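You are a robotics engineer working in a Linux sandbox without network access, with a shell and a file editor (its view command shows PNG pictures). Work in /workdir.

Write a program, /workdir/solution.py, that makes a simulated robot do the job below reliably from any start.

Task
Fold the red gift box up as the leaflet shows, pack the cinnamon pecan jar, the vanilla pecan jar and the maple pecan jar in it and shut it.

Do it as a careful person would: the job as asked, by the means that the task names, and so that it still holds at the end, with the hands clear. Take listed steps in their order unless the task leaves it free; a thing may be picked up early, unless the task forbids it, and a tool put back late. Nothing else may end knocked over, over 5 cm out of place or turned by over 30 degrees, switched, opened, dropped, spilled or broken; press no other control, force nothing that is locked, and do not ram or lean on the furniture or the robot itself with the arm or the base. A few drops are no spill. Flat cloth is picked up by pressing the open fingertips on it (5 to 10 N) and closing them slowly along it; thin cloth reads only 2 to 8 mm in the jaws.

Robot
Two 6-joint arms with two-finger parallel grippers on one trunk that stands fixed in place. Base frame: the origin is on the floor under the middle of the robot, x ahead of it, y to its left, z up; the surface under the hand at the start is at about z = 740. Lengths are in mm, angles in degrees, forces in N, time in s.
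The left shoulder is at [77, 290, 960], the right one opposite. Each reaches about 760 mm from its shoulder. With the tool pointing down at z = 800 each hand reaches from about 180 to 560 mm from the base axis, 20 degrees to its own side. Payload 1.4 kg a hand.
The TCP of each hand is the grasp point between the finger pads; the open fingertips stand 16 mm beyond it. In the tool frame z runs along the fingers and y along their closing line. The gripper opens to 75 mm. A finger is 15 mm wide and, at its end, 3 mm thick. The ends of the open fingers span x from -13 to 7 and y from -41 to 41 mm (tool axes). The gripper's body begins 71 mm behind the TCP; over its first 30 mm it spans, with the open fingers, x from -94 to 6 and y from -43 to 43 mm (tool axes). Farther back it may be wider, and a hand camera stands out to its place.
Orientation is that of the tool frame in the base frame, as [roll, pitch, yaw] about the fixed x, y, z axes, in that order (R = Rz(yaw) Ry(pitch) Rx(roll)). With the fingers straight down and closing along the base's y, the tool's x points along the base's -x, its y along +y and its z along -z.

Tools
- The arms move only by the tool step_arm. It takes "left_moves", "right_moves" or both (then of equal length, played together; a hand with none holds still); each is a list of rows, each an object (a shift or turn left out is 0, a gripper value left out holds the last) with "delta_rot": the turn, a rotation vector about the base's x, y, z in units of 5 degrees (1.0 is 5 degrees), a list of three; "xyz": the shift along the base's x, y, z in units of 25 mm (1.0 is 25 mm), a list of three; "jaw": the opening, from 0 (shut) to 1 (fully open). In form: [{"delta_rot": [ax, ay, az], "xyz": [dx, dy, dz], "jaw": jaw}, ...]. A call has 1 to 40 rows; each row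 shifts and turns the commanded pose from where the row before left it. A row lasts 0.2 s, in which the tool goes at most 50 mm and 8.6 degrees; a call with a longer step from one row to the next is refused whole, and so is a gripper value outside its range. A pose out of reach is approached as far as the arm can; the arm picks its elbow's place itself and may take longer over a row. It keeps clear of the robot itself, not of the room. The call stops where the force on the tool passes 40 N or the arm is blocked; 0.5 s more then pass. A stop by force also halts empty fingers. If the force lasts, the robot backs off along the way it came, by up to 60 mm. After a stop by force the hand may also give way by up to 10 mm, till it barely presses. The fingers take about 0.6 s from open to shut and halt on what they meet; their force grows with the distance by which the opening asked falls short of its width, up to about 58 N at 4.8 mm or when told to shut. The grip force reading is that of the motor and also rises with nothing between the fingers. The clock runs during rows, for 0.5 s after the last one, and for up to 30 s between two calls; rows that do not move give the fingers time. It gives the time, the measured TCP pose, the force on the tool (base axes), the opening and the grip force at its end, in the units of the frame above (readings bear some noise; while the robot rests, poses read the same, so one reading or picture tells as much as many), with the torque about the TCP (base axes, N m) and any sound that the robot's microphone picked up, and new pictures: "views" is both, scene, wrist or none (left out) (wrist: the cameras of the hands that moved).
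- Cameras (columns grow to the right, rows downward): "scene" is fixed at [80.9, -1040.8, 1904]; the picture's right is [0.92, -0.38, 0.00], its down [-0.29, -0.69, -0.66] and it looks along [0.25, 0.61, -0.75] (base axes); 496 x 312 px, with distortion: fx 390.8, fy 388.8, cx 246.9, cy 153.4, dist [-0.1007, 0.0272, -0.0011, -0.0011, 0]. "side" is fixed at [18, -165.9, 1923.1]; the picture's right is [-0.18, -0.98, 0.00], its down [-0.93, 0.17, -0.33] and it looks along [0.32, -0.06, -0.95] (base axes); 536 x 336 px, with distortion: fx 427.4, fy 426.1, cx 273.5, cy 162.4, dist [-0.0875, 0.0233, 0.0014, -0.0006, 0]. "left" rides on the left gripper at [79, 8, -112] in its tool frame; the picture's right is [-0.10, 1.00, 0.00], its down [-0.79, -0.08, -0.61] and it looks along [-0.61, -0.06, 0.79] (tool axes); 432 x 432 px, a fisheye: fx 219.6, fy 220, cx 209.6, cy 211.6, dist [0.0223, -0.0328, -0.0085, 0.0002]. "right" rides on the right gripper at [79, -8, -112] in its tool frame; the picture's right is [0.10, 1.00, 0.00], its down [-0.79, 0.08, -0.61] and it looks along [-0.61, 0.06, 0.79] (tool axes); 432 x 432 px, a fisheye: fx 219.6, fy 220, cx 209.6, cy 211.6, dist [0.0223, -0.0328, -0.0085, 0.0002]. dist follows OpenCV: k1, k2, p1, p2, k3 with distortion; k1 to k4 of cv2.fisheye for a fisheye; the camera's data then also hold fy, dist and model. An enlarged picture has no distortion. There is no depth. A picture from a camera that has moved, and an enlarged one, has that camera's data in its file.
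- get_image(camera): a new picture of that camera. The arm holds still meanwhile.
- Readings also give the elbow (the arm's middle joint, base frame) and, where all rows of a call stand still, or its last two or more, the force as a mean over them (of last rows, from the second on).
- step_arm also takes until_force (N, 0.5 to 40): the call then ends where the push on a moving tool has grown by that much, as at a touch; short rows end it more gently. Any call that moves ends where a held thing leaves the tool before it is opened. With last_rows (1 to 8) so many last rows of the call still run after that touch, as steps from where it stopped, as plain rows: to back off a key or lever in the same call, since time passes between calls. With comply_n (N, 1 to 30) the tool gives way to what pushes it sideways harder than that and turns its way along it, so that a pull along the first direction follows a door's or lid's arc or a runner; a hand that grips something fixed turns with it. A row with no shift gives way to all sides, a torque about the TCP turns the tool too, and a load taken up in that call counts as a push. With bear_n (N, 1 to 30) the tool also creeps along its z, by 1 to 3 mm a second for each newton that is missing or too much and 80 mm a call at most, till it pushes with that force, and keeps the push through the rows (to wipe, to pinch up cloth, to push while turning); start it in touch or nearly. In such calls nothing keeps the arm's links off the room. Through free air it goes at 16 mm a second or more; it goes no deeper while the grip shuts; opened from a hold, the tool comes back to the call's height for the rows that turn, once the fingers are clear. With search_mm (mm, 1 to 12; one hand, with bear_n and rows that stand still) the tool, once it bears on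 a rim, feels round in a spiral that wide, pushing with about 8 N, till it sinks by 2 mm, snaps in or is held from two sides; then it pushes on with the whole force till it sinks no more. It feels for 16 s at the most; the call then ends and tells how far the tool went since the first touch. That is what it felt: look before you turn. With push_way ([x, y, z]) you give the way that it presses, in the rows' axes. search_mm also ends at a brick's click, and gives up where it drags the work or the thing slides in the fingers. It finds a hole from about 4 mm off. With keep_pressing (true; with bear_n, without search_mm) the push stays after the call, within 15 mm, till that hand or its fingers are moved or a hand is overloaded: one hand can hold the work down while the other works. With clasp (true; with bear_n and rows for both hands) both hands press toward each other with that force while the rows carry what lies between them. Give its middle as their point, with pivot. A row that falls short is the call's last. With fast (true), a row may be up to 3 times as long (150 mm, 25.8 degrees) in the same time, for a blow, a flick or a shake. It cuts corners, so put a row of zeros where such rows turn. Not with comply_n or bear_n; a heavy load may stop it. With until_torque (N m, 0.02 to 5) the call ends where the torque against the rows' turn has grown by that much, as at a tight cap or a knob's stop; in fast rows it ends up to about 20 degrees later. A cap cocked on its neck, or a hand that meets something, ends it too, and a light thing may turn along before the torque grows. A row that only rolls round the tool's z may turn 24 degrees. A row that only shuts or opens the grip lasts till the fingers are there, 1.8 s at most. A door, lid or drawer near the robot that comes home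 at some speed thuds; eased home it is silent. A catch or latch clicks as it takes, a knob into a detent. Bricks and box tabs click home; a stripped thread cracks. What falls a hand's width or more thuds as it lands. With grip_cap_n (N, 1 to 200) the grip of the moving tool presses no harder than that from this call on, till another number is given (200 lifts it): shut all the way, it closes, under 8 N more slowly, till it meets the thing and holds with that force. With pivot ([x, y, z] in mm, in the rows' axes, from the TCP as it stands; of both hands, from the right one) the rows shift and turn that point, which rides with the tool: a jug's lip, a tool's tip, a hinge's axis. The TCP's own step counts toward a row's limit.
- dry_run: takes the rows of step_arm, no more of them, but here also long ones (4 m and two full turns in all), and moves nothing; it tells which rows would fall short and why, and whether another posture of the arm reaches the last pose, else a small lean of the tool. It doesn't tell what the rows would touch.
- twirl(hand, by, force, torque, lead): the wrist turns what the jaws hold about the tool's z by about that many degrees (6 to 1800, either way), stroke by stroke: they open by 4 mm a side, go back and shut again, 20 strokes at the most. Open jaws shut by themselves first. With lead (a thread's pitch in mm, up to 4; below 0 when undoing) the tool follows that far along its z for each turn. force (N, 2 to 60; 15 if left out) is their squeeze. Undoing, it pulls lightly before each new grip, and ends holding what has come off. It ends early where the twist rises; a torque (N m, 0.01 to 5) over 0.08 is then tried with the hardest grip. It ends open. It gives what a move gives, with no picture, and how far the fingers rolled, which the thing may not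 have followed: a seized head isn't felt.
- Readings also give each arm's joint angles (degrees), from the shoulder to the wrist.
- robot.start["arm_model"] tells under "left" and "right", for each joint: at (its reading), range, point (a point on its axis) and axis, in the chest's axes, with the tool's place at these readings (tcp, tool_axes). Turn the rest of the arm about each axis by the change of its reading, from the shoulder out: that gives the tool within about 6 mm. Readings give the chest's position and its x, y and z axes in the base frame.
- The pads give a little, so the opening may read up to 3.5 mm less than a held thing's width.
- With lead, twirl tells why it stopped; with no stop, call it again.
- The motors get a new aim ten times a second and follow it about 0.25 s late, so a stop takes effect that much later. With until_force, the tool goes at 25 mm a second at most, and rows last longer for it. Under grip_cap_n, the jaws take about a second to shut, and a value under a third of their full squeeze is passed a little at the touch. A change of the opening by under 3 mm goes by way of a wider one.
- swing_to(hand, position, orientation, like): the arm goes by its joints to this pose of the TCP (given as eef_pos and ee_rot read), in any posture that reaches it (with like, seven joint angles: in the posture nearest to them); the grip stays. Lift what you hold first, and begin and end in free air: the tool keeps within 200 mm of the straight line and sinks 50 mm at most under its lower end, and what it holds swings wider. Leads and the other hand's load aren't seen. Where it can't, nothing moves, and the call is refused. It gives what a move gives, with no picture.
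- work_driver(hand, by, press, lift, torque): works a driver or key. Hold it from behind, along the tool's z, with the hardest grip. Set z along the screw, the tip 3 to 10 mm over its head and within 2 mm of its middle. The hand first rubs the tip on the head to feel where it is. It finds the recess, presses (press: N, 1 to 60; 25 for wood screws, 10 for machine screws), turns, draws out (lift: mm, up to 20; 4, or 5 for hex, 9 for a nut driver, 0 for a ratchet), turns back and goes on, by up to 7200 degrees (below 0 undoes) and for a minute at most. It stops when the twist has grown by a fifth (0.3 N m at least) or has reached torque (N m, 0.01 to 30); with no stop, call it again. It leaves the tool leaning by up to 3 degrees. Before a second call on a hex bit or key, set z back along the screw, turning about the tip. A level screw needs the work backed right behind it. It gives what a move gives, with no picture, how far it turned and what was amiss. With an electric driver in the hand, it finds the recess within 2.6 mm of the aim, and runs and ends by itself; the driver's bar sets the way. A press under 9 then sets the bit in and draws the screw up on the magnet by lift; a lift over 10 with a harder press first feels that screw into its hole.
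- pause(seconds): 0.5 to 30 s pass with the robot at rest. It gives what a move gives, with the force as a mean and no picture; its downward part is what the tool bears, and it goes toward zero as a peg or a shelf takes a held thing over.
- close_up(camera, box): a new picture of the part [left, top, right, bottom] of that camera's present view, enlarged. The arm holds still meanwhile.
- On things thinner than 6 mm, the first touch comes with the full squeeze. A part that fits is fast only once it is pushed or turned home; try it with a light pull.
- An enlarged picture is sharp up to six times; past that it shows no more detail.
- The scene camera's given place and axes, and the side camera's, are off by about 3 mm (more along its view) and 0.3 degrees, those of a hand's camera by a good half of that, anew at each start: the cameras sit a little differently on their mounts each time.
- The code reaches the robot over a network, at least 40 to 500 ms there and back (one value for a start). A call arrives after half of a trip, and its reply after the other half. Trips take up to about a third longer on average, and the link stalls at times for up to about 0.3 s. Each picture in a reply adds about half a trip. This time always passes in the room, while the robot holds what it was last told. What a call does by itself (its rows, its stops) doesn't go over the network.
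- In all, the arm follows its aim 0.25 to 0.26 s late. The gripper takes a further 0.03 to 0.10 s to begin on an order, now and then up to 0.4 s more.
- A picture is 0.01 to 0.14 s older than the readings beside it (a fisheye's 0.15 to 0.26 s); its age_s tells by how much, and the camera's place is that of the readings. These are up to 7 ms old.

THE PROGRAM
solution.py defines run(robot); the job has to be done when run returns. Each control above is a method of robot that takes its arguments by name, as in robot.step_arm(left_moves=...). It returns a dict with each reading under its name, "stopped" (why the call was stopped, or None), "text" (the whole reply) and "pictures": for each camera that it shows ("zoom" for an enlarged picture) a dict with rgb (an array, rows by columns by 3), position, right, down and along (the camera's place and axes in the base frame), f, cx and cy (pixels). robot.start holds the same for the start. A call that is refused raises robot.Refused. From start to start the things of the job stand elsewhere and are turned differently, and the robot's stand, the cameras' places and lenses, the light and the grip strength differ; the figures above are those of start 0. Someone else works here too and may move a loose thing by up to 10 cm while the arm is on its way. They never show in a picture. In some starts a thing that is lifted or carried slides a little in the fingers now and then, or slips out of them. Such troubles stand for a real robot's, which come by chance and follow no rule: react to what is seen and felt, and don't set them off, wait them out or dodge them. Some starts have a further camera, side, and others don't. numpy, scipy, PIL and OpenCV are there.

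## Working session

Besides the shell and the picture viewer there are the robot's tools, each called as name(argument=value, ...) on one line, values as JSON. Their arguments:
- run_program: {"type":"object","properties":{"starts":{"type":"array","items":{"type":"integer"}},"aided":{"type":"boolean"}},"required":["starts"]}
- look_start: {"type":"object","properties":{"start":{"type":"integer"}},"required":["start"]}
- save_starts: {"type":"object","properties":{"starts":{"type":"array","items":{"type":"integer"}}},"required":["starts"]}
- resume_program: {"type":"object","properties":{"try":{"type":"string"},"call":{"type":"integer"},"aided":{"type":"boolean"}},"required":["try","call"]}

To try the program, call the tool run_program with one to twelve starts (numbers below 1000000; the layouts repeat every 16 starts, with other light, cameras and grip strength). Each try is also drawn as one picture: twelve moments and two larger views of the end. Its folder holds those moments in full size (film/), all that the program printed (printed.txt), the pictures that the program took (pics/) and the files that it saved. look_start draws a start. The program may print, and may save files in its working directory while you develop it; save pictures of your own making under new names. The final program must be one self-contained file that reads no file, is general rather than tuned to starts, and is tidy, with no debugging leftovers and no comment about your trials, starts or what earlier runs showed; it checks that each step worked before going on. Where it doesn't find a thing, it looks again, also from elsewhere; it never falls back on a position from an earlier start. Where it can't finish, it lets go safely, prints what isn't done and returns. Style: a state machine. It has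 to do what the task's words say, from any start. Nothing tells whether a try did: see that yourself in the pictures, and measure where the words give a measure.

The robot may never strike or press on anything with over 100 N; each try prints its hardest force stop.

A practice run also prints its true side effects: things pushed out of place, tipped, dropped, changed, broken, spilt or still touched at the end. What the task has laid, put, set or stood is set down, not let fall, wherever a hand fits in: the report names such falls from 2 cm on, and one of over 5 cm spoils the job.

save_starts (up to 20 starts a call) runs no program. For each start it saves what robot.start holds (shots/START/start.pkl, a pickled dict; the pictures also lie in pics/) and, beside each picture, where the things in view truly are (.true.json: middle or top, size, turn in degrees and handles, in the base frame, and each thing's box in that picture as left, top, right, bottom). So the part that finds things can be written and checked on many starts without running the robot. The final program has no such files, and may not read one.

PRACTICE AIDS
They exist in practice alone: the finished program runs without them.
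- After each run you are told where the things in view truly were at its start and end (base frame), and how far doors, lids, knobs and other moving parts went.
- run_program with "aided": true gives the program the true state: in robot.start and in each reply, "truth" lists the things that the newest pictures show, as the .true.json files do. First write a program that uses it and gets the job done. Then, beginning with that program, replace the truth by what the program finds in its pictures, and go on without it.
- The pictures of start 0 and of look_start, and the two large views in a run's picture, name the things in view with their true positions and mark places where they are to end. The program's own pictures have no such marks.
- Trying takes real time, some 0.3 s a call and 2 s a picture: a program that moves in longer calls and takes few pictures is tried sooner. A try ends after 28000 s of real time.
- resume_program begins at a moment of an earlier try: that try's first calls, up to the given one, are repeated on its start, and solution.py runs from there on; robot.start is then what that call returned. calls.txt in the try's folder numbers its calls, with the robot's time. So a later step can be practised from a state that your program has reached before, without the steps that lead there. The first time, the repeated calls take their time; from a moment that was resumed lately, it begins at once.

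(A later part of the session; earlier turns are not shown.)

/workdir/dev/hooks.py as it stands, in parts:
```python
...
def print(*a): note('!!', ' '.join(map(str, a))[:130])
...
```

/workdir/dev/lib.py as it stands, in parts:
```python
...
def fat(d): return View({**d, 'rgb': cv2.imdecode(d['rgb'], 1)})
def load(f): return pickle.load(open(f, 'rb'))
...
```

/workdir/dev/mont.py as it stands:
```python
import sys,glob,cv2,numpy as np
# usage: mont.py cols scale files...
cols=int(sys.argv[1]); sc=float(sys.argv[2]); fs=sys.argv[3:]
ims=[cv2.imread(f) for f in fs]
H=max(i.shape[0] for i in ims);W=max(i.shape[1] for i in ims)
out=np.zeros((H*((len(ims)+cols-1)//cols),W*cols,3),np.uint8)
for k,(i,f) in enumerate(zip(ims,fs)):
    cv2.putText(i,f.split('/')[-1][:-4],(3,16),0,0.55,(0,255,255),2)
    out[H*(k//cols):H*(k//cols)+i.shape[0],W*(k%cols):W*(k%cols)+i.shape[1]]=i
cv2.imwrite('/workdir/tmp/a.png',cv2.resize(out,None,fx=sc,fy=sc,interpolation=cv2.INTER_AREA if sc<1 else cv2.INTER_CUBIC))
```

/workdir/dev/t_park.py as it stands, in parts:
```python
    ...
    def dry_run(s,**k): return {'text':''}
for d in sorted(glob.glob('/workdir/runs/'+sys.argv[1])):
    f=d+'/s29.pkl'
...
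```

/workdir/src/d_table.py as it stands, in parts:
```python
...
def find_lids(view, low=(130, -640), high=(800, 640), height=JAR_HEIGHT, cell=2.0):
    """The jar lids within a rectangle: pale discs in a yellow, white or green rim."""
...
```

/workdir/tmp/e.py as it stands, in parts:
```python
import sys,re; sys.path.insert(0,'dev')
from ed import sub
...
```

```bash
cd /workdir; cat dev/lib.py; cat > dev/t_close.py <<'E'
import sys,re; sys.path.insert(0,'/workdir/dev')
from lib import *
for d in sorted(sum((glob.glob('/workdir/runs/'+a) for a in sys.argv[1:]),[])):
    o=''
    for f in sorted(glob.glob(d+'/*_jar.pkl')):
        v,spot=load(f)[:2]; o+=' '+f[-12:-8].lstrip('0')+':'+','.join('%s%d(%d,%d)'%(l.jar[0],100*l.score,*np.round(l.spot-spot)) for l in find_lids(fat(v),spot-70,spot+70,cell=1.,**KW) )
    print(d.split('/')[-1],o)
E
sed -i 's/^for d in/KW=eval(os.environ.get("KW","{}"))\nfor d in/; s/import sys,re;/import sys,re,os;/' dev/t_close.py; python3 dev/t_close.py '078*'; grep -n "cinnamon\|!!\|^#" runs/078_start33/log.txt | cut -c1-150 | head -30; grep -n "at .* true\|!!\|jars " runs/078_start19/log.txt | cut -c1-150 | head -30
```

```text
import glob, pickle, sys, types
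src = ''.join(open(f).read() for f in sorted(glob.glob('/workdir/src/*.py')))
m = types.ModuleType('sol'); sys.modules['sol'] = sys.modules['<run_path>'] = m; exec(compile('\n'.join(l if not l.endswith('#dev') else '' for l in src.split('\n')), 'sol', 'exec'), m.__dict__); globals().update({k: v for k, v in m.__dict__.items() if not k.startswith('__')})
np.set_printoptions(precision=1, suppress=True, linewidth=200)
def fat(d): return View({**d, 'rgb': cv2.imdecode(d['rgb'], 1)})
def load(f): return pickle.load(open(f, 'rb'))
def tile(ims, cols, name='/workdir/tmp/a.png'):
    h = max(i.shape[0] for i in ims); w = max(i.shape[1] for i in ims); rows = -(-len(ims) // cols); o = np.zeros((rows * h, cols * w, 3), 'u1')
    for k, i in enumerate(ims): o[k // cols * h:k // cols * h + i.shape[0], k % cols * w:k % cols * w + i.shape[1]] = i if i.ndim == 3 else i[..., None]
    cv2.imwrite(name, o)
def label(im, t): return cv2.putText(np.ascontiguousarray(im), str(t), (3, 14), 0, .5, (0, 255, 255), 1)
078_start17  38:c58(10,-9) 43:c50(13,-9) 70:c56(16,-17) 75:c47(10,-6) 103: 131:c57(19,-13) 159:c55(21,-14)
078_start19  35:v52(6,41) 63:m76(3,0) 66:m75(0,2) 448:c65(22,15) 478:c68(3,-8) 481:c61(-3,0) 503:v52(-1,-2) 506:v45(-1,0) 531:m73(1,-2) 536:m64(-1,0)
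078_start23  38:m73(0,-2) 40:m69(-1,0) 325:c67(7,7) 327:c64(0,2) 349:v11(0,15),v51(8,9) 353:v50(1,3) 377:m69(10,11) 380:m64(-2,-2)
078_start24  36:c63(-1,-2) 38:c58(-1,0) 59:v57(-1,-1) 64:v54(0,-1) 533:c65(6,5) 535:c57(-2,1) 559:v55(6,9) 561:v54(-2,4) 587:m72(5,2) 589:m64(-1,2)
078_start25  35:v51(4,-7) 38:v48(0,-1) 55:m75(0,5) 58:m72(0,0) 367:c69(7,-1) 372:c64(1,-1) 397: 425:v46(4,-2) 427:v43(-1,-2) 450:m74(0,3) 452:m70(0,0)
078_start26  326:c68(-2,0),v3(62,-3) 331:c63(1,-1) 366:c65(3,-1) 369:c64(-1,-1) 391:v57(3,1) 394:v53(-2,0) 420:m84(2,1) 423:m80(-1,-1)
078_start27  36:v51(-2,0) 39:v46(0,0) 393:c68(3,1) 398:c61(2,0) 421:v38(0,5) 423:v30(-1,1) 447:m71(1,0) 451:m63(-1,-2)
078_start31  38:c67(0,-2) 41:c56(-1,-1) 59:v57(1,-3) 61:v52(0,0) 360:c67(2,6) 362:c57(-1,0) 387:v56(3,6) 391:v53(-2,3) 415:m74(5,5) 418:m69(0,-1)
078_start33  38: 66:c63(13,-12) 71:c58(-6,2) 92:v58(-2,-2) 94:v54(0,0) 428:c62(12,6) 431:c57(-1,3) 452:v36(14,12) 455:v46(1,0) 481:m74(9,7) 484:m68(0,0)
078_start36  36:c65(1,0) 38:c57(0,0) 56:v44(-1,-3) 58:v37(0,0) 346:c61(2,-1) 348:c54(0,-1) 370:v44(5,4) 372:v38(-1,1) 396:m75(4,-1) 399:m69(0,1)
078_start39  37:m73(0,0) 41:m74(1,-1) 370:c62(11,6) 373:c56(0,-1) 398:v44(12,8) 403:v49(0,1) 428:m70(12,9) 431:m71(-2,-1)
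078_start44  50:m29(-1,2) 52: 91:m28(-1,2) 93: 132:m27(-1,1) 135: 174: 213:
1:# 0 find_blank t=0 real=0
7:# 16 map_table t=16 real=21
9:  28 jars maple 304,-458 (304,-457,761) cinnamon 672,59 (677,51,761) vanilla 480,185 (485,178,761)
12:# 29 clear_jars t=26 real=42
17:  park cinnamon [671.8  58.8 -30. ] [580. 240. -30.] 43
18:  38 cinnamon at 672,59 true 677,51,761 seen 
19:  !! putting the jars out of the way: the cinnamon jar is not where it was
20:# 38 clear_jars t=37 real=52
23:  57 jars maple 305,-458 (304,-457,761) cinnamon 671,58 (677,51,761) vanilla 481,183 (485,178,761)
25:# 57 clear_jars t=52 real=76
30:  park cinnamon [670.6  58.1 -30. ] [580. 260. -20.] 43
31:  66 cinnamon at 671,58 true 677,51,761 seen cinnamon 684,46 0.63
34:  71 cinnamon at 684,46 true 677,51,761 seen cinnamon 678,48 0.59
39:# 84 clear_jars t=84 real=106
52:# 105 clear_jars t=104 real=122
57:# 111 place_blank t=107 real=126
61:# 126 place_blank t=127 real=148
62:# 126 front_wall t=127 real=148
69:# 144 front_wall t=158 real=183
74:# 157 front_wall t=177 real=208
79:# 175 front_wall t=205 real=239
84:# 194 front_wall t=233 real=267
85:# 194 front_ears t=233 real=267
90:# 214 front_ears t=269 real=315
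91:# 214 back_ears t=269 real=315
98:# 232 back_ears t=301 real=349
103:# 245 back_ears t=323 real=370
110:# 264 back_ears t=356 real=407
117:# 283 back_ears t=385 real=438
122:# 295 back_ears t=404 real=457
9:  28 jars maple 472,-356 (469,-355,764) cinnamon 538,276 (541,272,761) vanilla 431,208 (431,204,761)
12:# 29 clear_jars t=29 real=46
18:  35 vanilla at 431,208 true 445,285,761 seen 
19:  !! putting the jars out of the way: the vanilla jar is not where it was
20:# 35 clear_jars t=35 real=52
23:  54 jars maple 471,-357 (469,-355,764) cinnamon 538,277 (541,272,761) vanilla 445,293 (445,288,761)
25:# 54 clear_jars t=54 real=73
32:  63 maple at 471,-357 true 469,-355,764 seen maple 474,-356 0.77
33:  66 maple at 474,-356 true 469,-355,764 seen maple 474,-354 0.76
38:# 79 clear_jars t=83 real=95
176:# 441 pack_jars t=688 real=770
178:  448 cinnamon at 538,277 true 541,272,761 seen 
179:  !! packing the jars: the cinnamon jar is not where it was
180:# 448 pack_jars t=698 real=778
183:  467 jars maple 319,-440 (296,-456,761) cinnamon 560,298 (541,272,761) vanilla 468,314 (445,288,761)
187:# 470 pack_jars t=721 real=807
189:  478 cinnamon at 560,298 true 541,272,761 seen cinnamon 563,291 0.69
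190:  481 cinnamon at 563,291 true 541,272,761 seen cinnamon 561,291 0.61
199:# 496 pack_jars t=756 real=841
201:  503 vanilla at 468,314 true 445,288,761 seen vanilla 467,311 0.53
202:  506 vanilla at 467,311 true 445,288,761 seen vanilla 466,311 0.46
211:# 524 pack_jars t=792 real=877
213:  531 maple at 319,-440 true 296,-456,761 seen maple 320,-442 0.73
214:  536 maple at 320,-442 true 296,-456,761 seen maple 319,-442 0.65
223:# 552 pack_jars t=830 real=913
240:  !! shutting the lid: a hand cannot reach
249:  !! shutting the lid: the fingers missed the tuck flap
258:  !! shutting the lid: the fingers missed the tuck flap
264:  !! shutting the lid: a hand cannot reach
```

```bash
cd /workdir; for s in 17 19 23 24 25 26 27 31 33 36 39 44; do echo -n "$s: "; grep " look " runs/078_start$s/log.txt | grep -o "^ *[0-9]* look\|err [-0-9,]*" | sed 's/ look//; s/err //; s/ //g' | paste -sd' ' | awk '{for(i=1;i<=NF;i+=4) printf "%s:%s ", $i, $(i+1); print ""}'; done; sed -n '223,290p' runs/078_start19/log.txt | cut -c1-190
```

```text
17: 4:-7,3,1 53:-7,5,1 113:-7,5,1 
19: 4:1,-1,0 45:2,-1,0 103:4,1,0 134:3,-1,0 161:5,-1,0 194:7,0,-1 231:10,4,0 266:10,9,0 299:12,11,1 322:16,10,0 361:18,13,0 391:20,17,1 417:22,16,0 441:23,17,0 470:26,17,0 524:31,16,0 562:32,17,0 602:39,19,1 657:40,27,1 
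23: 4:-3,3,0 57:-3,4,0 90:-5,4,0 120:-2,6,0 153:0,8,0 183:1,8,1 213:2,8,1 246:3,10,0 274:2,12,0 297:5,12,1 319:2,12,0 369:1,13,0 408:0,13,0 434:-1,11,0 484:-2,11,0 
24: 4:-2,2,0 80:-1,4,0 114:-3,5,0 147:-1,8,1 183:0,8,0 220:-1,5,0 259:0,6,0 304:0,7,0 340:0,6,0 372:0,6,1 398:2,7,0 438:1,6,0 466:2,8,1 504:5,7,0 527:3,8,0 579:2,11,0 614:0,12,0 646:0,13,0 
25: 4:1,4,0 74:1,3,0 108:2,2,0 136:3,3,0 171:6,4,0 203:5,3,0 234:5,4,0 265:5,4,0 296:7,5,0 320:11,4,2 343:9,5,1 389:10,5,0 419:10,7,0 468:14,6,0 490:18,5,0 541:19,4,0 
26: 4:-2,-2,0 35:-1,-3,0 69:-2,-4,0 100:0,-3,0 135:2,-5,0 164:0,-5,0 196:1,-4,0 227:3,-6,1 256:4,-3,0 278:3,-4,1 302:-4,-3,0 347:3,-3,0 383:5,-4,0 441:9,-3,0 465:12,-6,1 498:12,-6,0 
27: 4:3,0,0 56:4,-1,0 90:6,0,0 118:7,-1,0 156:9,-1,-1 193:9,-3,0 222:8,0,0 253:9,0,0 285:8,-2,0 320:10,-1,-1 344:8,-2,0 368:6,-2,0 415:7,0,0 466:10,-1,0 501:10,3,0 531:11,4,0 558:10,5,0 590:10,5,0 
31: 4:-1,3,0 80:0,4,0 112:1,3,0 141:1,4,0 177:1,3,1 209:3,5,0 242:4,5,1 273:5,6,1 303:2,9,0 331:5,8,0 355:2,8,0 407:2,9,0 446:-1,10,1 477:-3,9,0 
33: 4:-1,-1,0 48:0,0,1 126:1,0,0 157:0,-1,0 194:3,3,0 232:3,6,0 264:5,6,0 295:6,6,0 325:6,6,0 355:8,7,0 380:11,5,1 407:9,6,0 447:11,8,0 502:13,8,0 527:12,10,0 574:12,12,0 602:12,15,0 626:11,15,-1 650:13,15,0 
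36: 4:-4,-1,0 74:-5,-2,0 105:-4,-1,0 133:-3,0,0 167:-1,0,0 197:-3,0,0 227:-2,0,0 260:-1,-2,0 288:-1,-1,0 314:2,-1,-1 340:4,0,0 388:5,0,0 428:4,2,0 462:10,3,0 
39: 4:-3,3,0 59:-2,4,0 93:-2,4,0 121:0,6,1 160:2,7,0 192:3,6,0 223:4,7,0 258:4,7,0 288:7,8,0 312:5,8,1 348:4,10,0 391:9,10,0 448:13,10,0 474:10,13,1 523:12,14,1 
44: 4:-7,-1,0 62:-5,-1,-1 145:-6,-2,-1 
# 552 pack_jars t=830 real=913
# 552 fold_wings t=830 real=913
  555 aim  err 35,16,0 L222/0.86(1,0,1) R186/0.93(2,0,3) 
  558 grip wings | L 55,133,138 e 0,0,-2 F 4,-1,0 o1.6 | R 56,-131,138 e 1,2,-1 F 5,1,1 o2.1
  562 look 403,21,-1 err 32,17,0 L258/0.92(0,-1,-1) R258/0.96(-1,1,-2) lid=0 wingL=46/47 wingR=45/46
# 562 fold_wings t=849 real=941
  565 aim  err 32,17,0 L237/0.91(2,0,3) R222/0.98(5,0,1) 
  570 squeezed | L 64,62,134 e -2,0,2 F -4,2,0 o8.0 | R 64,-61,133 e -2,1,1 F 0,-1,1 o7.5
  574 look 407,21,-1 err 36,18,1 L264/0.93(1,-1,-2) R256/0.97(-2,1,-2) lid=2 wingL=91/92 wingR=87/92
# 574 fold_wings t=865 real=959
# 574 shut_lid t=865 real=959
  577 aim  err 36,18,1 R237/0.92(5,3,0) topL=85/78 wingR=87/92
  582 aim  err 36,17,1 L218/0.86(0,3,1) 
  586 grip tuck flap | L 66,46,216 e 2,-1,3 F 1,2,6 o2.8
  587 flap top | L 82,49,169 e 0,2,1 F -3,3,4 o3.0 | R -21,-100,57 e 1,0,3 F 1,-1,1 o8.9
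   > 590 right hand OOR: row 1 (row 1: the arm would meet the robot's body; short by 5.0 mm and 0.0 degrees)
   > 591 right hand OOR: row 1 (row 1: the arm would meet the robot's body; short by 32.0 mm and 2.0 degrees)
  !! shutting the lid: a hand cannot reach
# 591 shut_lid t=897 real=1000
  594 trouble | L 29,201,245 e 2,2,0 F -3,-1,-1 o29.7 | R -31,-98,77 e 0,0,0 F 1,1,-2 o25.9
   > 598 right hand OOR: row 1 (row 1: the arm would meet the robot's body; short by 10.0 mm and 0.0 degrees)
   > 599 right hand OOR: row 1 (row 1: the arm would meet the robot's body; short by 22.0 mm and 0.0 degrees)
  602 look 414,21,-2 err 39,19,1 L288/0.92(2,0,-3) R242/0.96(-1,0,-1) lid=-1 flap=26/57 wingR=86/92
  605 aim  err 39,19,1 R252/0.92(5,3,-2) flap=26/57
  609 aim  err 39,21,0 L203/0.83(0,3,4) flap=26/57 topL=86/78 wingR=87/92
  614 grip tuck flap | L 69,48,212 e -1,1,0 F 0,1,0 o0.0
  !! shutting the lid: the fingers missed the tuck flap
# 614 shut_lid t=925 real=1033
  617 trouble | L 69,48,212 e -1,1,0 F 0,1,0 o0.0 | R -21,-101,55 e 1,-1,1 F 0,-1,0 o8.7
   > 621 right hand OOR: row 3 (row 3: the arm would meet the robot's body; short by 11.0 mm and 0.0 degrees)
   > 622 right hand OOR: row 1 (row 1: the arm would meet the robot's body; short by 23.0 mm and 0.0 degrees)
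  625 look 415,24,-1 err 40,24,1 L253/0.92(1,0,-2) R248/0.95(-2,0,0) lid=-1 flap=25/57 wingR=86/92
  628 aim  err 40,24,1 R245/0.91(2,3,0) flap=25/57
  633 aim  err 40,24,1 L203/0.82(-1,4,3) flap=25/57 topL=86/78
  637 grip tuck flap | L 72,47,212 e 0,0,0 F -3,1,-1 o0.0
  !! shutting the lid: the fingers missed the tuck flap
# 637 shut_lid t=954 real=1067
  640 trouble | L 72,47,212 e 0,0,0 F -3,1,-1 o0.0 | R -22,-99,54 e 0,1,0 F -2,-1,3 o8.6
   > 644 right hand OOR: row 3 (row 3: the arm would meet the robot's body; short by 10.0 mm and 0.0 degrees)
   > 645 right hand OOR: row 1 (row 1: the arm would meet the robot's body; short by 19.0 mm and 2.0 degrees)
   > 646 right hand OOR: row 1 (row 1: the arm would meet the robot's body; short by 36.0 mm and 2.0 degrees)
  !! shutting the lid: a hand cannot reach
# 646 shut_lid t=963 real=1078
  649 trouble | L 64,63,255 e 0,0,0 F -1,-1,0 o15.7 | R -36,-99,74 e 0,0,0 F 1,1,-2 o24.8
   > 653 right hand OOR: row 1 (row 1: the arm would meet the robot's body; short by 11.0 mm and 0.0 degrees)
   > 654 right hand OOR: row 1 (row 1: the arm would meet the robot's body; short by 23.0 mm and 0.0 degrees)
  657 look 415,27,-1 err 40,27,1 L256/0.92(1,-1,-3) R304/0.96(-2,1,1) lid=-1 flap=55/57 wingR=86/92
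  660 aim  err 40,27,1 L123/0.89(1,4,3) wingR=86/92
  669 forked | L 54,1,172 e -1,1,-3 F 4,0,5 o54.0
  673 lowering | L 23,-1,157 e 1,-2,1 F -3,2,-1 o54.4
  677 lowering | L -2,0,128 e 1,-1,0 F 0,1,2 o54.4
  681 lowering | L -21,1,95 e -3,-1,-2 F 1,1,5 o54.9
  683 flap free | L -42,4,78 e -9,5,-9 F 0,0,3 o75.1
  685 pressed | L -47,8,64 e -9,8,-1 F -2,-1,23 o75.1
  689 look 409,32,0 err 39,29,0 L317/0.92(2,-2,0) R313/0.97(-1,2,1) lid=86 flap=88 wingR=86/92
# 689 shut_lid t=1017 real=1129
# END done t=1017 real=1129 cpu=28
```

```bash
cd /workdir; cat src/h_lid.py; awk '/fold_wings/{f=1} f' runs/078_start33/log.txt | cut -c1-190 | head -70
```

```text
# ---------------------------------------------------------------- the lid

LID_PLACE = Place(404, 18, 0)


def crease_wings(rig, place):
    """Clamps both wings of the standing lid, bends them in and takes the box to the place by them."""
    box = rig.box
    leaning = 98 - box['back']

    def grip(hand, wing, lid, jaw=0, withdrawn=0, at=place):
        name = 'wing' + hand.tag
        lean = frames({'back': box['back'], 'lid': max(lid, leaning * (1 - wing / 90)), name: wing})[name][0]
        tilt = np.interp(wing, (60, 95), (36, 30))
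        axes = at.axes @ lean @ ry(90) @ rx(-tilt * hand.side) @ rz(-90 * hand.side) @ DOWN
        point = panel_point(name, (196, 133 * hand.side, 0), back=box['back'], lid=lid, **{name: wing})
        return Goal(at.world(point) - (16 + withdrawn) * axes[:, 2], axes, jaw, ZERO)

    start = {hand: box['wing' + hand.tag] for hand in rig.hands}
    rig.approach({hand: grip(hand, start[hand], box['lid'], 40, 30, box) for hand in rig.hands}, 150)
    rig.go({hand: [grip(hand, start[hand], lid, jaw, 0, box)
                   for lid, jaw in ((box['lid'], 40), (box['lid'], 20), (box['lid'], 12), (leaning, 12), (leaning, 0))]
            for hand in rig.hands}, grip_cap_n=200)
    check_grip(rig.hands, 'wings')
    rig.go({hand: [grip(hand, wing, np.interp(wing, (0, 50), (leaning, 7)))
                   for wing in [*np.linspace(start[hand], 100, 13), 80, 60]]
            + [grip(hand, 56, 4, 30)] * 3 + [grip(hand, 56, 4, 30, 35)] for hand in rig.hands})
    rig.box = box.moved(place.pose)


def squeeze_wings(rig):
    """Pushes the open fingers over the wings' creases and squeezes the wings flat against the lid."""
    box = rig.box

    def fork(hand, y, jaw, gap, force=0):
        point = panel_point('lid', (188, y, -HALF_CARD - gap), back=box['back'], lid=box['lid'])
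        return goal(box, hand, point, 57, 0, -90, jaw, (0, max(jaw, 12) / 2, 16), vec(0, -force, 0))

    def play(*steps, **options):
        rig.go({hand: [fork(hand, *step) for step in steps] for hand in rig.hands}, **options)

    play((165, 36, 9), (145, 36, 9))
    rig.aim(rig.hands)
    play((115, 36, 9), (92, 42, 7, 4), (70, 40, 0, 4), step=10)
    play((65, 30, 0, 2), (62, 20, 0, 1), *[(62, 8, 0)] * 3)
    tell(rig, 'squeezed')  #dev
    play((64, 25, 0), (75, 40, 2), (100, 44, 5), (160, 44, 5))


def crease_flap(rig, top=110):
    """Bends the tuck flap over with the left hand while the right one holds the box."""
    hand, holder = rig.left, rig.right
    take_walls(rig, [holder])
    box = rig.box
    back, lid, rest = box['back'], box['lid'], rest_angle(top)
    first = max(104 - back - lid, box['flap'])

    def grip(lid, flap, jaw=0, withdrawn=0, aside=0, load=0):
        lean = frames({'back': back, 'lid': lid, 'flap': max(flap, first)})['flap'][0]
        axes = box.axes @ lean @ ry(90) @ rx(-np.interp(flap, (20, top), (30, 18))) @ rz(-90) @ DOWN
        point = panel_point('flap', (270, 47 + aside, 0), back=back, lid=lid, flap=flap)
        cos, sin = cos_sin(back + lid)
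        return Goal(box.world(point) - (16 + withdrawn) * axes[:, 2], axes, jaw, load * box.axes @ vec(sin, 0, -cos))

    rig.go({hand: [grip(lid, box['flap'], 44, 35, 100), grip(lid, box['flap'], 44, 35)]})
    rig.aim([hand])
    rig.go({hand: [grip(lid, box['flap'], 44), grip(lid, box['flap'], 20), grip(lid, first, 10), grip(lid, first)]},
           grip_cap_n=200)
    check_grip([hand], 'tuck flap')
    laid_back = 170 - back - top
    rig.go({hand: [grip(np.interp(flap, (first, 60, top), (lid, 0, laid_back)), flap, load=flap / 60)
                   for flap in np.linspace(first, top, 12)]})
    tell(rig, 'flap top', hand)  #dev
    returning = zip(np.linspace(laid_back, 10, 6), np.interp(range(6), (0, 4), (top, rest + 3)))
    rig.go({hand: [grip(*angles) for angles in returning] + [grip(8, rest, 30)] * 3
            + [grip(8, rest, 30, 35), grip(8, rest - 30, 30, 45, 130)]})
    leave_walls(rig, [holder])


def step_aside(rig, hand):
    rig.go({hand: [goal(MIDDLE, hand, (-60, 330, 200), 15, 0, -70)]})


def lid_spot(box, lid):
    return panel_point('lid', (188, 0, -HALF_CARD), back=box['back'], lid=lid)


def press_lid(rig, hand, start):
    """Presses the lid home with the rear one of the open fingers."""
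    box = rig.box

    def press(lid, force):
        return goal(box, hand, lid_spot(box, lid), 10, 5, -90, 75, (0, 37.5, 16), -force * UP)

    rig.go({hand: [press(start, 2)] * 2})
    tell([hand], 'flap free', hand)  #dev
    rig.go({hand: [press(lid, 4) for lid in arc(start, 180 - box['back'], step=5)]})
    rig.go({hand: [hand.goal] * 15})
    tell([hand], 'pressed', hand)  #dev
    rig.shift([hand], 160 * UP, push=ZERO)


def tuck(rig, hand, bend):
    """Pushes the open fingers over the flap's crease till it has that bend, and lowers it into the box."""
    box = rig.box
    back, lid, flap = box['back'], box['lid'], box['flap']

    def fork(lid, flap, gap=0):
        proud = HALF_CARD + gap + 3 * (lid + flap < 90)
        front = panel_point('flap', (275, 0, -proud), back=back, lid=lid, flap=flap)
        span = lid_spot(box, lid) - front
        jaw = min(np.linalg.norm(span), 54)
        lean = max(np.degrees(np.arctan2(span[2], span[0])), np.interp(flap, (0, 70), (18, 4)))
        cos, sin = cos_sin(180 - back - lid - flap)
        load = crease_moment(175, flap) / 50 * np.interp(flap, (80, 100), (1, 0))
        return goal(box, hand, front, np.interp(lid + flap, (80, 170), (28, 12)), lean, -90, jaw, (0, -jaw / 2, 16),
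                    -load * vec(sin, 0, cos))

    ready = fork(lid, flap, 15)._replace(push=ZERO)
    rig.go({hand: [ready._replace(position=ready.position + offset)
                   for offset in (box.axes @ vec(-30, 190 * hand.side, 10), 12 * UP, ZERO)]})
    rig.aim([hand])
    rig.go({hand: [fork(*angles) for angles in np.linspace((lid, flap), (lid + 6, 95), 7)[1:]]})
    rig.go({hand: [fork(lid + 6, angle) for angle in (98, bend, bend)]})
    rig.settle([hand])
    tell([hand], 'forked', hand)  #dev
    entered = 160 - back
    stops = np.linspace(lid + 6, entered - 15, 4)
    for angles in zip(stops, stops[1:]):
        rig.go({hand: [fork(angle, bend) for angle in arc(*angles)]})
        rig.settle([hand])
        tell([hand], 'lowering', hand)  #dev
    rig.go({hand: [fork(angle, bend) for angle in arc(entered - 15, entered, step=5)]})
    press_lid(rig, hand, entered)


# 502 fold_wings t=686 real=787
  505 aim  err 13,8,0 L218/0.93(0,1,3) R188/0.95(0,0,2) 
  510 grip wings | L 55,133,139 e 0,0,0 F 5,0,0 o2.0 | R 56,-133,141 e 1,0,1 F 7,0,1 o2.3
  514 look 405,19,0 err 10,9,0 L267/0.95(-1,-1,-2) R282/0.95(-1,1,-2) lid=1 wingL=46/47 wingR=46/46
# 514 fold_wings t=705 real=815
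  517 aim  err 10,9,0 L313/0.97(-1,3,1) R274/0.97(1,0,0) 
  523 squeezed | L 63,61,135 e -1,-1,3 F -1,2,2 o7.8 | R 62,-61,136 e -2,1,3 F -4,0,0 o7.7
  527 look 405,20,-1 err 12,10,0 L270/0.95(1,-1,-1) R271/0.95(-1,1,-1) lid=1 wingL=91/93 wingR=89/92
# 527 fold_wings t=721 real=837
# 527 shut_lid t=721 real=837
  530 aim  err 12,10,0 R261/0.95(2,2,0) topL=85/78
  534 aim  err 11,9,0 L226/0.94(-1,1,0) 
  539 grip tuck flap | L 64,46,212 e -3,-1,0 F 2,-1,5 o2.1
  540 flap top | L 81,44,167 e 0,-3,-1 F -4,6,4 o2.1 | R -20,-102,56 e 2,-2,2 F 2,-2,-1 o8.9
  547 look 411,21,-2 err 13,11,1 L309/0.93(1,0,0) R285/0.96(-1,0,1) lid=5 flap=54/56
# 547 shut_lid t=750 real=882
  550 aim  err 13,11,1 L115/0.95(0,1,-1) 
  559 forked | L 44,2,169 e 0,1,-1 F 1,1,5 o53.9
  563 lowering | L 18,-2,152 e 2,-2,1 F 4,-4,4 o54.6
  564 lowering | L -5,0,125 e 1,-1,1 F 4,-3,4 o54.6
  566 lowering | L -19,2,97 e 0,1,0 F -2,1,2 o52.1
  568 flap free | L -34,3,84 e 0,3,-3 F -1,1,2 o75.1
  570 pressed | L -38,2,62 e 0,3,-2 F 1,0,7 o75.1
  574 look 411,22,-3 err 12,12,0 L347/0.92(0,0,-1) R282/0.97(0,0,1) lid=107 flap=67
# 574 shut_lid t=785 real=921
  577 aim  err -16,108,-8 L21/-0.77BAD lid=107/95 flap=67/84
  !! shutting the lid: the box is not where it was
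# 577 shut_lid t=790 real=927
  580 trouble | L -45,12,30 e 4,9,10 F -7,4,20 o53.6 | R -27,-351,202 e 1,2,2 F -1,0,0 o0.1
  587 look 438,-74,4 err 11,13,0 L286/0.88(0,1,-1) R286/0.98(-2,-1,5) lid=116/95 flap=67/84 topL=86/78
  591 aim  err 11,13,0 L152/0.91(-1,4,2) R200/0.80(3,3,-7) 
  602 look 409,18,-2 err 12,15,0 L283/0.93(0,-2,-1) R282/0.97(0,2,-1) 
# 602 shut_lid t=818 real=959
   > 604 stopped in row 13 (left hand): the force on the tool passed its limit at 40 N
  !! shutting the lid: stopped in row 13 (left hand): the force on the tool passed its limit at 40 N (the readings are from after the s
# 604 shut_lid t=823 real=963
  607 trouble | L -56,138,23 e 0,0,0 F 0,-1,0 o54.0 | R -35,-352,201 e -2,-3,1 F -1,-1,0 o0.1
  614 look 412,10,-1 err 12,15,0 L287/0.92(1,0,0) R287/0.97(0,0,1) lid=120 flap=67
   > 616 stopped in row 9 (left hand): the force on the tool passed its limit at 44 N
  !! shutting the lid: stopped in row 9 (left hand): the force on the tool passed its limit at 44 N (the readings are from after the st
# 616 shut_lid t=836 real=976
  619 trouble | L -61,190,20 e 0,0,0 F -7,-2,11 o53.8 | R -40,-344,201 e -2,-3,1 F -1,0,0 o0.1
  626 look 411,10,-2 err 11,15,-1 L283/0.93(0,0,0) R285/0.97(0,0,0) lid=121 flap=67
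   > 628 stopped in row 9 (left hand): the force on the tool passed its limit at 70 N
  !! shutting the lid: stopped in row 9 (left hand): the force on the tool passed its limit at 70 N (the readings are from after the st
# 628 shut_lid t=849 real=987
  631 trouble | L -51,198,27 e 0,0,0 F -1,0,-1 o54.6 | R -39,-344,202 e -2,-2,2 F -1,0,0 o0.0
  638 look 412,10,-1 err 12,15,0 L285/0.93(0,0,0) R289/0.97(0,0,0) lid=121 flap=67
   > 640 stopped in row 9 (left hand): the force on the tool passed its limit at 58 N
  !! shutting the lid: stopped in row 9 (left hand): the force on the tool passed its limit at 58 N (the readings are from after the st
# 640 shut_lid t=862 real=999
  643 trouble | L -61,194,22 e 0,0,0 F -4,0,4 o57.4 | R -39,-343,203 e -1,-1,3 F 0,0,1 o0.0
  650 look 413,10,-1 err 13,15,0 L286/0.93(0,0,1) R286/0.97(0,0,0) lid=122 flap=67
   > 652 stopped in row 8 (left hand): the force on the tool passed its limit at 56 N
  !! shutting the lid: stopped in row 8 (left hand): the force on the tool passed its limit at 56 N (the readings are from after the st
# END shut_lid t=880 real=1014 cpu=29
```

```bash
cd /workdir; cat src/b_box.py src/c_vision.py; cd dev; python3 mont.py 4 0.9 ../runs/078_start33/0574_look?.jpg ../runs/078_start19/0602_look?.jpg
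```

```text
# ---------------------------------------------------------------- the box

# Blank coordinates: the origin is the middle of the base, x runs toward the lid, y to the left.
Panel = namedtuple('Panel', 'parent hinge outward outline')
HALF_CARD = 1.5


def make_panels():
    def mirrored(half):
        return half + [(x, -y) for x, y in half[::-1]]

    panels = {
        'base': Panel(None, None, None, mirrored([(-56.5, 103.2), (56.5, 103.2)])),
        'front': Panel('base', (-56.5, 0), (-1, 0), mirrored(
            [(-56.5, 100.7), (-121.7, 100.7), (-121.7, 11), (-116.2, 9.5), (-112.2, 5.5), (-110.7, 0.5)])),
        'back': Panel('base', (56.5, 0), (1, 0), mirrored([(56.5, 100.7), (121.7, 100.7)])),
        'lid': Panel('back', (121.7, 0), (1, 0), mirrored([(121.7, 92.5), (231.6, 92.5)])),
        'flap': Panel('lid', (231.6, 0), (1, 0), mirrored(
            [(231.6, 87.7), (266, 87.7), (275.2, 85.9), (283, 80.7), (288.2, 72.9), (290, 63.7)])),
    }
    ear = [(60, 100), (60, 148), (64, 152), (103.5, 152), (118, 127), (119.5, 100)]
    wing = [(124.5, 92), (125.5, 103), (129, 113), (135, 123), (144, 132), (171, 148), (205, 148), (224.5, 92)]
    outer = [(-56.5, 103.2), (-58, 109), (-58, 168.6), (58, 168.6), (58, 109), (56.5, 103.2)]
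    for tag, side in (('L', 1), ('R', -1)):
        for name, parent, crease, outline in (
                ('outer', 'base', 103.2, outer),
                ('top', 'outer' + tag, 168.2, [(-53.7, 168.2), (-53.7, 175.1), (53.7, 175.1), (53.7, 168.2)]),
                ('inner', 'top' + tag, 175.1, [(-53.7, 175.1), (-51, 238.2), (51, 238.2), (53.7, 175.1)]),
                ('front_ear', 'front', 100, [(-x, y) for x, y in ear]),
                ('back_ear', 'back', 100, ear),
                ('wing', 'lid', 92, wing)):
            panels[name + tag] = Panel(parent, (0, side * crease), (0, side), [(x, side * y) for x, y in outline])
    return panels


PANELS = make_panels()
CREASES = list(PANELS)[1:]


def both(**angles):
    """The same angles for the left and the right crease of each name."""
    return {name + tag: angle for name, angle in angles.items() for tag in 'LR'}


def rest_angle(bent):
    """The angle to which a crease springs back from that bend."""
    return 0.58 * (bent - 13)


def crease_moment(width, angle):
    """The moment in N mm that bends a fresh crease of that width to that angle."""
    return 0.02 * width * min(angle, 5.7 + 0.43 * angle)


def frames(angles):
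    """Each panel's turn and shift from blank coordinates to box coordinates (z = 0 on the table)."""
    result = {'base': (np.eye(3), HALF_CARD * UP)}
    for name in CREASES:
        panel = PANELS[name]
        turn, shift = result[panel.parent]
        hinge = vec(*panel.hinge, 0)
        fold = rotation(vec(panel.outward[1], -panel.outward[0], 0) * angles.get(name, 0))
        result[name] = turn @ fold, shift + turn @ (hinge - fold @ hinge)
    return result


def panel_point(name, point, **angles):
    """A point of a panel in box coordinates, with the creases at those angles."""
    turn, shift = frames(angles)[name]
    return turn @ vec(*point) + shift


class Place:
    """A place and heading on the table."""

    def __init__(self, x, y, yaw):
        self.x, self.y, self.yaw = x, y, yaw
        self.pose = vec(x, y, yaw)
        self.axes = rz(yaw)
        self.origin = vec(x, y, TABLE)

    def world(self, points):
        return np.asarray(points, float) @ self.axes.T + self.origin

    def local(self, points):
        return (np.asarray(points, float) - self.origin) @ self.axes


class Box(Place):
    """Where the box lies and how far each crease is folded."""

    def __init__(self, x, y, yaw, angles=None):
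        super().__init__(x, y, yaw)
        self.angles = {**dict.fromkeys(CREASES, 0.0), **(angles or {})}

    def __getitem__(self, crease):
        return self.angles[crease]

    def least(self, name):
        return min(self[name + 'L'], self[name + 'R'])

    def moved(self, pose):
        return Box(*pose, self.angles)

    def folded(self, angles):
        return Box(*self.pose, {**self.angles, **angles})

    def panel_poses(self):
        turns, shifts = zip(*frames(self.angles).values())
        return self.axes @ np.array(turns), self.world(shifts)


def on_panels(poses, panels, points):
    """Blank points, each of its own panel, in the base frame."""
    return np.einsum('nij,nj->ni', poses[0][panels], points) + poses[1][panels]


def sample_outlines(gap=5.0):
    """Points round every panel, with the panel's number and the outward normal."""
    numbers, points, normals = [], [], []
    for number, panel in enumerate(PANELS.values()):
        corners = np.array(panel.outline, float)
        sense = np.sign(cv2.contourArea(corners.astype('f4'), True))
        for start, end in zip(corners, np.roll(corners, -1, 0)):
            count = int(round(np.linalg.norm(end - start) / gap))
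            along = unit(end - start)
            for share in (np.arange(count) + 0.5) / max(count, 1):
                numbers.append(number)
                points.append([*(start + share * (end - start)), 0])
                normals.append([sense * along[1], -sense * along[0], 0])
    return np.array(numbers), np.array(points), np.array(normals)


def draw_panels():
    masks = np.zeros((len(PANELS), 900, 1000), np.uint8)
    for mask, panel in zip(masks, PANELS.values()):
        cv2.fillPoly(mask, [np.round((np.array(panel.outline) + MASK_ORIGIN)[:, ::-1] * 2).astype('i4')], 1)
    return masks.astype(bool)


EDGE_PANEL, EDGE_POINT, EDGE_NORMAL = sample_outlines()
EDGE_SPLITS = np.flatnonzero(np.diff(EDGE_PANEL)) + 1
MASK_ORIGIN = vec(140, 250)
PANEL_MASKS = draw_panels()


def meets_card(box, eye, rays):
    """Which of the rays from the eye meet a panel."""
    met = np.zeros(len(rays), bool)
    for mask, turn, shift in zip(PANEL_MASKS, *box.panel_poses()):
        start, ways = (eye - shift) @ turn, rays @ turn
        reach = (np.sign(start[2]) * HALF_CARD - start[2]) / (ways[:, 2] + 1e-12)
        spots = (start[:2] + reach[:, None] * ways[:, :2] + MASK_ORIGIN) * 2
        rows, columns = np.clip(np.round(spots), 0, np.array(mask.shape) - 1).astype(int).T
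        met |= (reach > 0) & mask[rows, columns]
    return met


# ---------------------------------------------------------------- seeing the box

def sample(image, pixels):
    return cv2.remap(image, pixels[..., 0].astype('f4'), pixels[..., 1].astype('f4'), cv2.INTER_LINEAR)


class View:
    """A picture with its camera, and which of its pixels show red card or the bare table."""

    def __init__(self, picture):
        self.rgb = np.asarray(picture['rgb']).astype('f4')
        self.position = vec(*picture['position'])
        u, _, vt = np.linalg.svd(np.array([picture['right'], picture['down'], picture['along']], float).T)
        self.axes = u @ vt
        self.focal = vec(picture['f'], picture.get('fy', picture['f']))
        self.centre = vec(picture['cx'], picture['cy'])
        self.fisheye = picture.get('model') == 'fisheye'
        self.distortion = vec(*picture.get('dist', np.zeros(5)))

        red, green, blue = cv2.split(self.rgb)
        light = red + green + blue + 30
        self.excess = red - 2 * green + blue
        self.redness = self.excess / light
        tint = cv2.blur(np.dstack([self.redness, (red - blue) / light]), (3, 3))
        greenish = (tint[..., 0] < -0.03) & (light > 270)
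        table_tint = np.median(tint[greenish], 0) if greenish.any() else vec(-0.1, 0)
        self.card = (tint[..., 0] > 0.17) & (light > 70)
        self.lit = light > 230
        self.table = (np.abs(tint - table_tint + (0.015, 0)) < (0.045, 0.07)).all(-1) & self.lit
        self.table_pallor = np.median(self.rgb[self.table].min(1)) if self.table.any() else 120

    def to_pixels(self, rays):
        """Where rays, given in the camera's axes, fall in the picture."""
        k = self.distortion
        if self.fisheye:
            radius = np.hypot(rays[..., 0], rays[..., 1]) + 1e-9
            angle = np.minimum(np.arctan2(radius, rays[..., 2]), 1.35)
            bent = angle * np.polyval([*k[::-1], 1], angle ** 2)
            return rays[..., :2] * (bent / radius)[..., None] * self.focal + self.centre
        depth = np.maximum(rays[..., 2], 1e-3)
        x, y = rays[..., 0] / depth, rays[..., 1] / depth
        square = np.minimum(x * x + y * y, 2.5)
        gain = np.polyval([k[4], k[1], k[0], 1], square)
        return np.stack([x * gain + 2 * k[2] * x * y + k[3] * (square + 2 * x * x),
                         y * gain + 2 * k[3] * x * y + k[2] * (square + 2 * y * y)], -1) * self.focal + self.centre

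    def project(self, points):
        return self.to_pixels((np.asarray(points, float) - self.position) @ self.axes)

    def rays(self, pixels):
        """The pixels' lines of sight in the base frame."""
        def ray(plane):
            if not self.fisheye:
                return unit(np.c_[plane, np.ones(len(plane))])
            angle = np.linalg.norm(plane, axis=1, keepdims=True)
            return np.c_[unit(plane) * np.sin(angle), np.cos(angle)]

        plane = (pixels - self.centre) / self.focal
        for _ in range(8):
            plane = plane + (pixels - self.to_pixels(ray(plane))) / self.focal
        return ray(plane) @ self.axes.T

    def displaced(self, shift, turn):
        view = copy.copy(self)
        view.position, view.axes = self.position + shift, rotation(turn) @ self.axes
        return view

    def silhouette(self, outline):
        """The half-size mask of the panels with these outline points."""
        mask = np.zeros(self.card[::2, ::2].shape, np.uint8)
        for polygon in np.split(np.round(self.project(outline) * 8).astype('i4'), EDGE_SPLITS):
            cv2.fillPoly(mask, [polygon], 1, shift=4)
        return mask.astype(bool)


def outline_of(box):
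    return on_panels(box.panel_poses(), EDGE_PANEL, EDGE_POINT)


def overlap(views, box):
    """How well the box covers the red in the views and leaves the table bare: 1 at best."""
    outline, score = outline_of(box), 0.0
    for view in views:
        mask, card, table = view.silhouette(outline), view.card[::2, ::2], view.table[::2, ::2]
        score += (np.count_nonzero(mask & card) - np.count_nonzero(mask & table)) / (np.count_nonzero(card) + 50)
    return score / len(views)


def rough_place(views, box, reach, tries=60):
    """Shifts and turns the box to where it best covers the red; reach is the first step's size."""
    simplex = box.pose + np.vstack([ZERO, np.diag([reach, reach, reach / 3])])
    best = minimize(lambda pose: -overlap(views, box.moved(pose)), box.pose, method='Nelder-Mead',
                    options={'initial_simplex': simplex, 'maxfev': tries, 'xatol': 0.7, 'fatol': 1})
    return box.moved((best.x[0], best.x[1], wrap(best.x[2])))


def rough_angles(views, box, creases):
    """Tries each of these creases over its whole range, with a slight preference for where it is."""
    expected = box
    for name in list(creases) * 2:
        trials = [box.folded({name: angle}) for angle in expected[name] + np.arange(-132, 133, 6) if -45 < angle < 125]
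        box = max(trials, key=lambda trial: overlap(views, trial) - 2e-4 * min(abs(trial[name] - expected[name]), 30))
    return box


def search_box(views, box):
    """Looks for the box all over the middle of the table, at any heading."""
    middle = box.local(outline_of(box)).mean(0)
    starts = [box.moved((*(vec(x, y, 0) - rz(yaw) @ middle)[:2], yaw))
              for x in (340, 420, 500) for y in range(-240, 241, 80) for yaw in range(-180, 180, 30)]
    starts.sort(key=lambda start: -overlap(views, start))
    by_heading = {start.yaw: start for start in starts[::-1]}
    best = max((rough_place(views, start, 35, 45) for start in by_heading.values()), key=lambda b: overlap(views, b))
    return rough_place(views, best, 12)


def align_view(view, box):
    """The view moved so that the box it shows lies roughly where the box is."""
    seen = rough_place([view], box, 20)
    return view.displaced(box.world(seen.local(view.position)) - view.position, wrap(box.yaw - seen.yaw) * UP)


def match_outline(view, box, radius):
    """Points of the box's outline, each with the edge of the red that lies within radius pixels of it."""
    poses = box.panel_poses()
    facing = np.sign(((view.position - poses[1]) * poses[0][:, :, 2]).sum(1))
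    points = EDGE_POINT + np.outer(facing[EDGE_PANEL], HALF_CARD * UP)
    places = on_panels(poses, EDGE_PANEL, points)
    pixels = view.project(places)
    along = view.project(on_panels(poses, EDGE_PANEL, points + np.cross(EDGE_NORMAL, UP))) - pixels
    outward = view.project(on_panels(poses, EDGE_PANEL, points + EDGE_NORMAL)) - pixels
    normals = unit(along[:, ::-1] * (1, -1))
    normals *= np.sign((outward * normals).sum(1))[:, None]

    shown = (pixels > 4).all(1) & (pixels < np.array(view.card.shape[::-1]) - 5).all(1)
    shown &= (places - view.position) @ view.axes[:, 2] > 20
    if view.fisheye:
        shown &= np.linalg.norm(pixels - view.centre, axis=1) < 0.98 * view.focal[0]
    kept = np.flatnonzero(shown)
    for beyond in (1.5, 4):
        kept = kept[~meets_card(box, view.position, view.rays(pixels[kept] + beyond * normals[kept]))]
    pixels, normals = pixels[kept], normals[kept]
    if not len(kept):
        return kept, points[kept], pixels, normals

    steps = np.arange(-radius - 2.5, radius + 2.51, 0.5)
    lines = pixels[:, None] + steps[None, :, None] * normals[:, None]
    excess, redness, green = (sample(image, lines) for image in (view.excess, view.redness, view.rgb[..., 1]))
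    is_edge = (redness[:, :-10] > 0.17) & (redness[:, 10:] < 0.08)
    is_edge &= green[:, 10:] > np.maximum(1.2 * green[:, :-10], 70)
    strength = redness[:, 3:-7] - redness[:, 7:-3] - 0.002 * np.abs(steps[5:-5])
    rows, first = np.arange(len(kept)), np.argmax(np.where(is_edge, strength, -9), 1)
    drops = np.maximum(-np.diff(excess[rows[:, None], first[:, None] + np.arange(11)]), 0) ** 2 + 1e-6
    offsets = steps[first] + drops @ (np.arange(10) * 0.5 + 0.25) / drops.sum(1)
    found = is_edge[rows, first]
    return EDGE_PANEL[kept[found]], points[kept[found]], (pixels + normals * offsets[:, None])[found], normals[found]


Fit = namedtuple('Fit', 'box views covariances hits')


def fit_outline(views, box, box_spread, view_spreads, radii=(12, 8, 5, 3, 3)):
    """Refines the box and the cameras' places from the outline.

    box_spread is how far x, y, yaw and each crease may be off, view_spreads the same as
    (mm, degrees) for each camera. hits counts the outline points that agree in each view.
    """
    size = 3 + len(CREASES)
    prior = np.r_[box.pose, [box[name] for name in CREASES], np.zeros(6 * len(views))]
    spread = np.r_[box_spread, np.repeat(np.ravel(view_spreads), 3)]
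    free = np.flatnonzero(spread)

    def unpack(state):
        return (Box(*state[:3], dict(zip(CREASES, state[3:size]))),
                [view.displaced(*change) for view, change in zip(views, state[size:].reshape(-1, 2, 3))])

    def misses(state, matches):
        trial, cameras = unpack(state)
        poses = trial.panel_poses()
        return [((camera.project(on_panels(poses, panels, points)) - edges) * normals).sum(1)
                for camera, (panels, points, edges, normals) in zip(cameras, matches)]

    state = prior.copy()
    for radius in radii:
        trial, cameras = unpack(state)
        matches = [match_outline(camera, trial, radius) for camera in cameras]
        miss = np.concatenate(misses(state, matches))
        jacobian = np.stack([(np.concatenate(misses(state + 0.01 * change, matches)) - miss) / 0.01
                             for change in np.eye(len(state))[free]], 1)
        step = np.zeros(len(free))
        for scale in radius / (1 + 0.7 * np.arange(8)):
            weights = (3 / radius) ** 2 / (1 + ((miss + jacobian @ step) / scale) ** 2)
            normal = jacobian.T @ (jacobian * weights[:, None]) + np.diag(spread[free] ** -2.0)
            step = np.linalg.solve(normal, -jacobian.T @ (weights * miss) - (state - prior)[free] / spread[free] ** 2)
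        state[free] += step
    covariance = np.zeros((len(state), len(state)))
    covariance[np.ix_(free, free)] = np.linalg.inv(normal)
    return Fit(*unpack(state), [covariance[k:k + 6, k:k + 6] for k in range(size, len(state), 6)],
               [int((np.abs(miss) < 1.5).sum()) for miss in misses(state, matches)])


def spreads(box, slide, loose=()):
    """How far the box's place and each crease may be off what is believed of them."""
    return np.r_[slide, slide, slide / 3, [12 if name in loose else 1.5 if box[name] else 0 for name in CREASES]]
```

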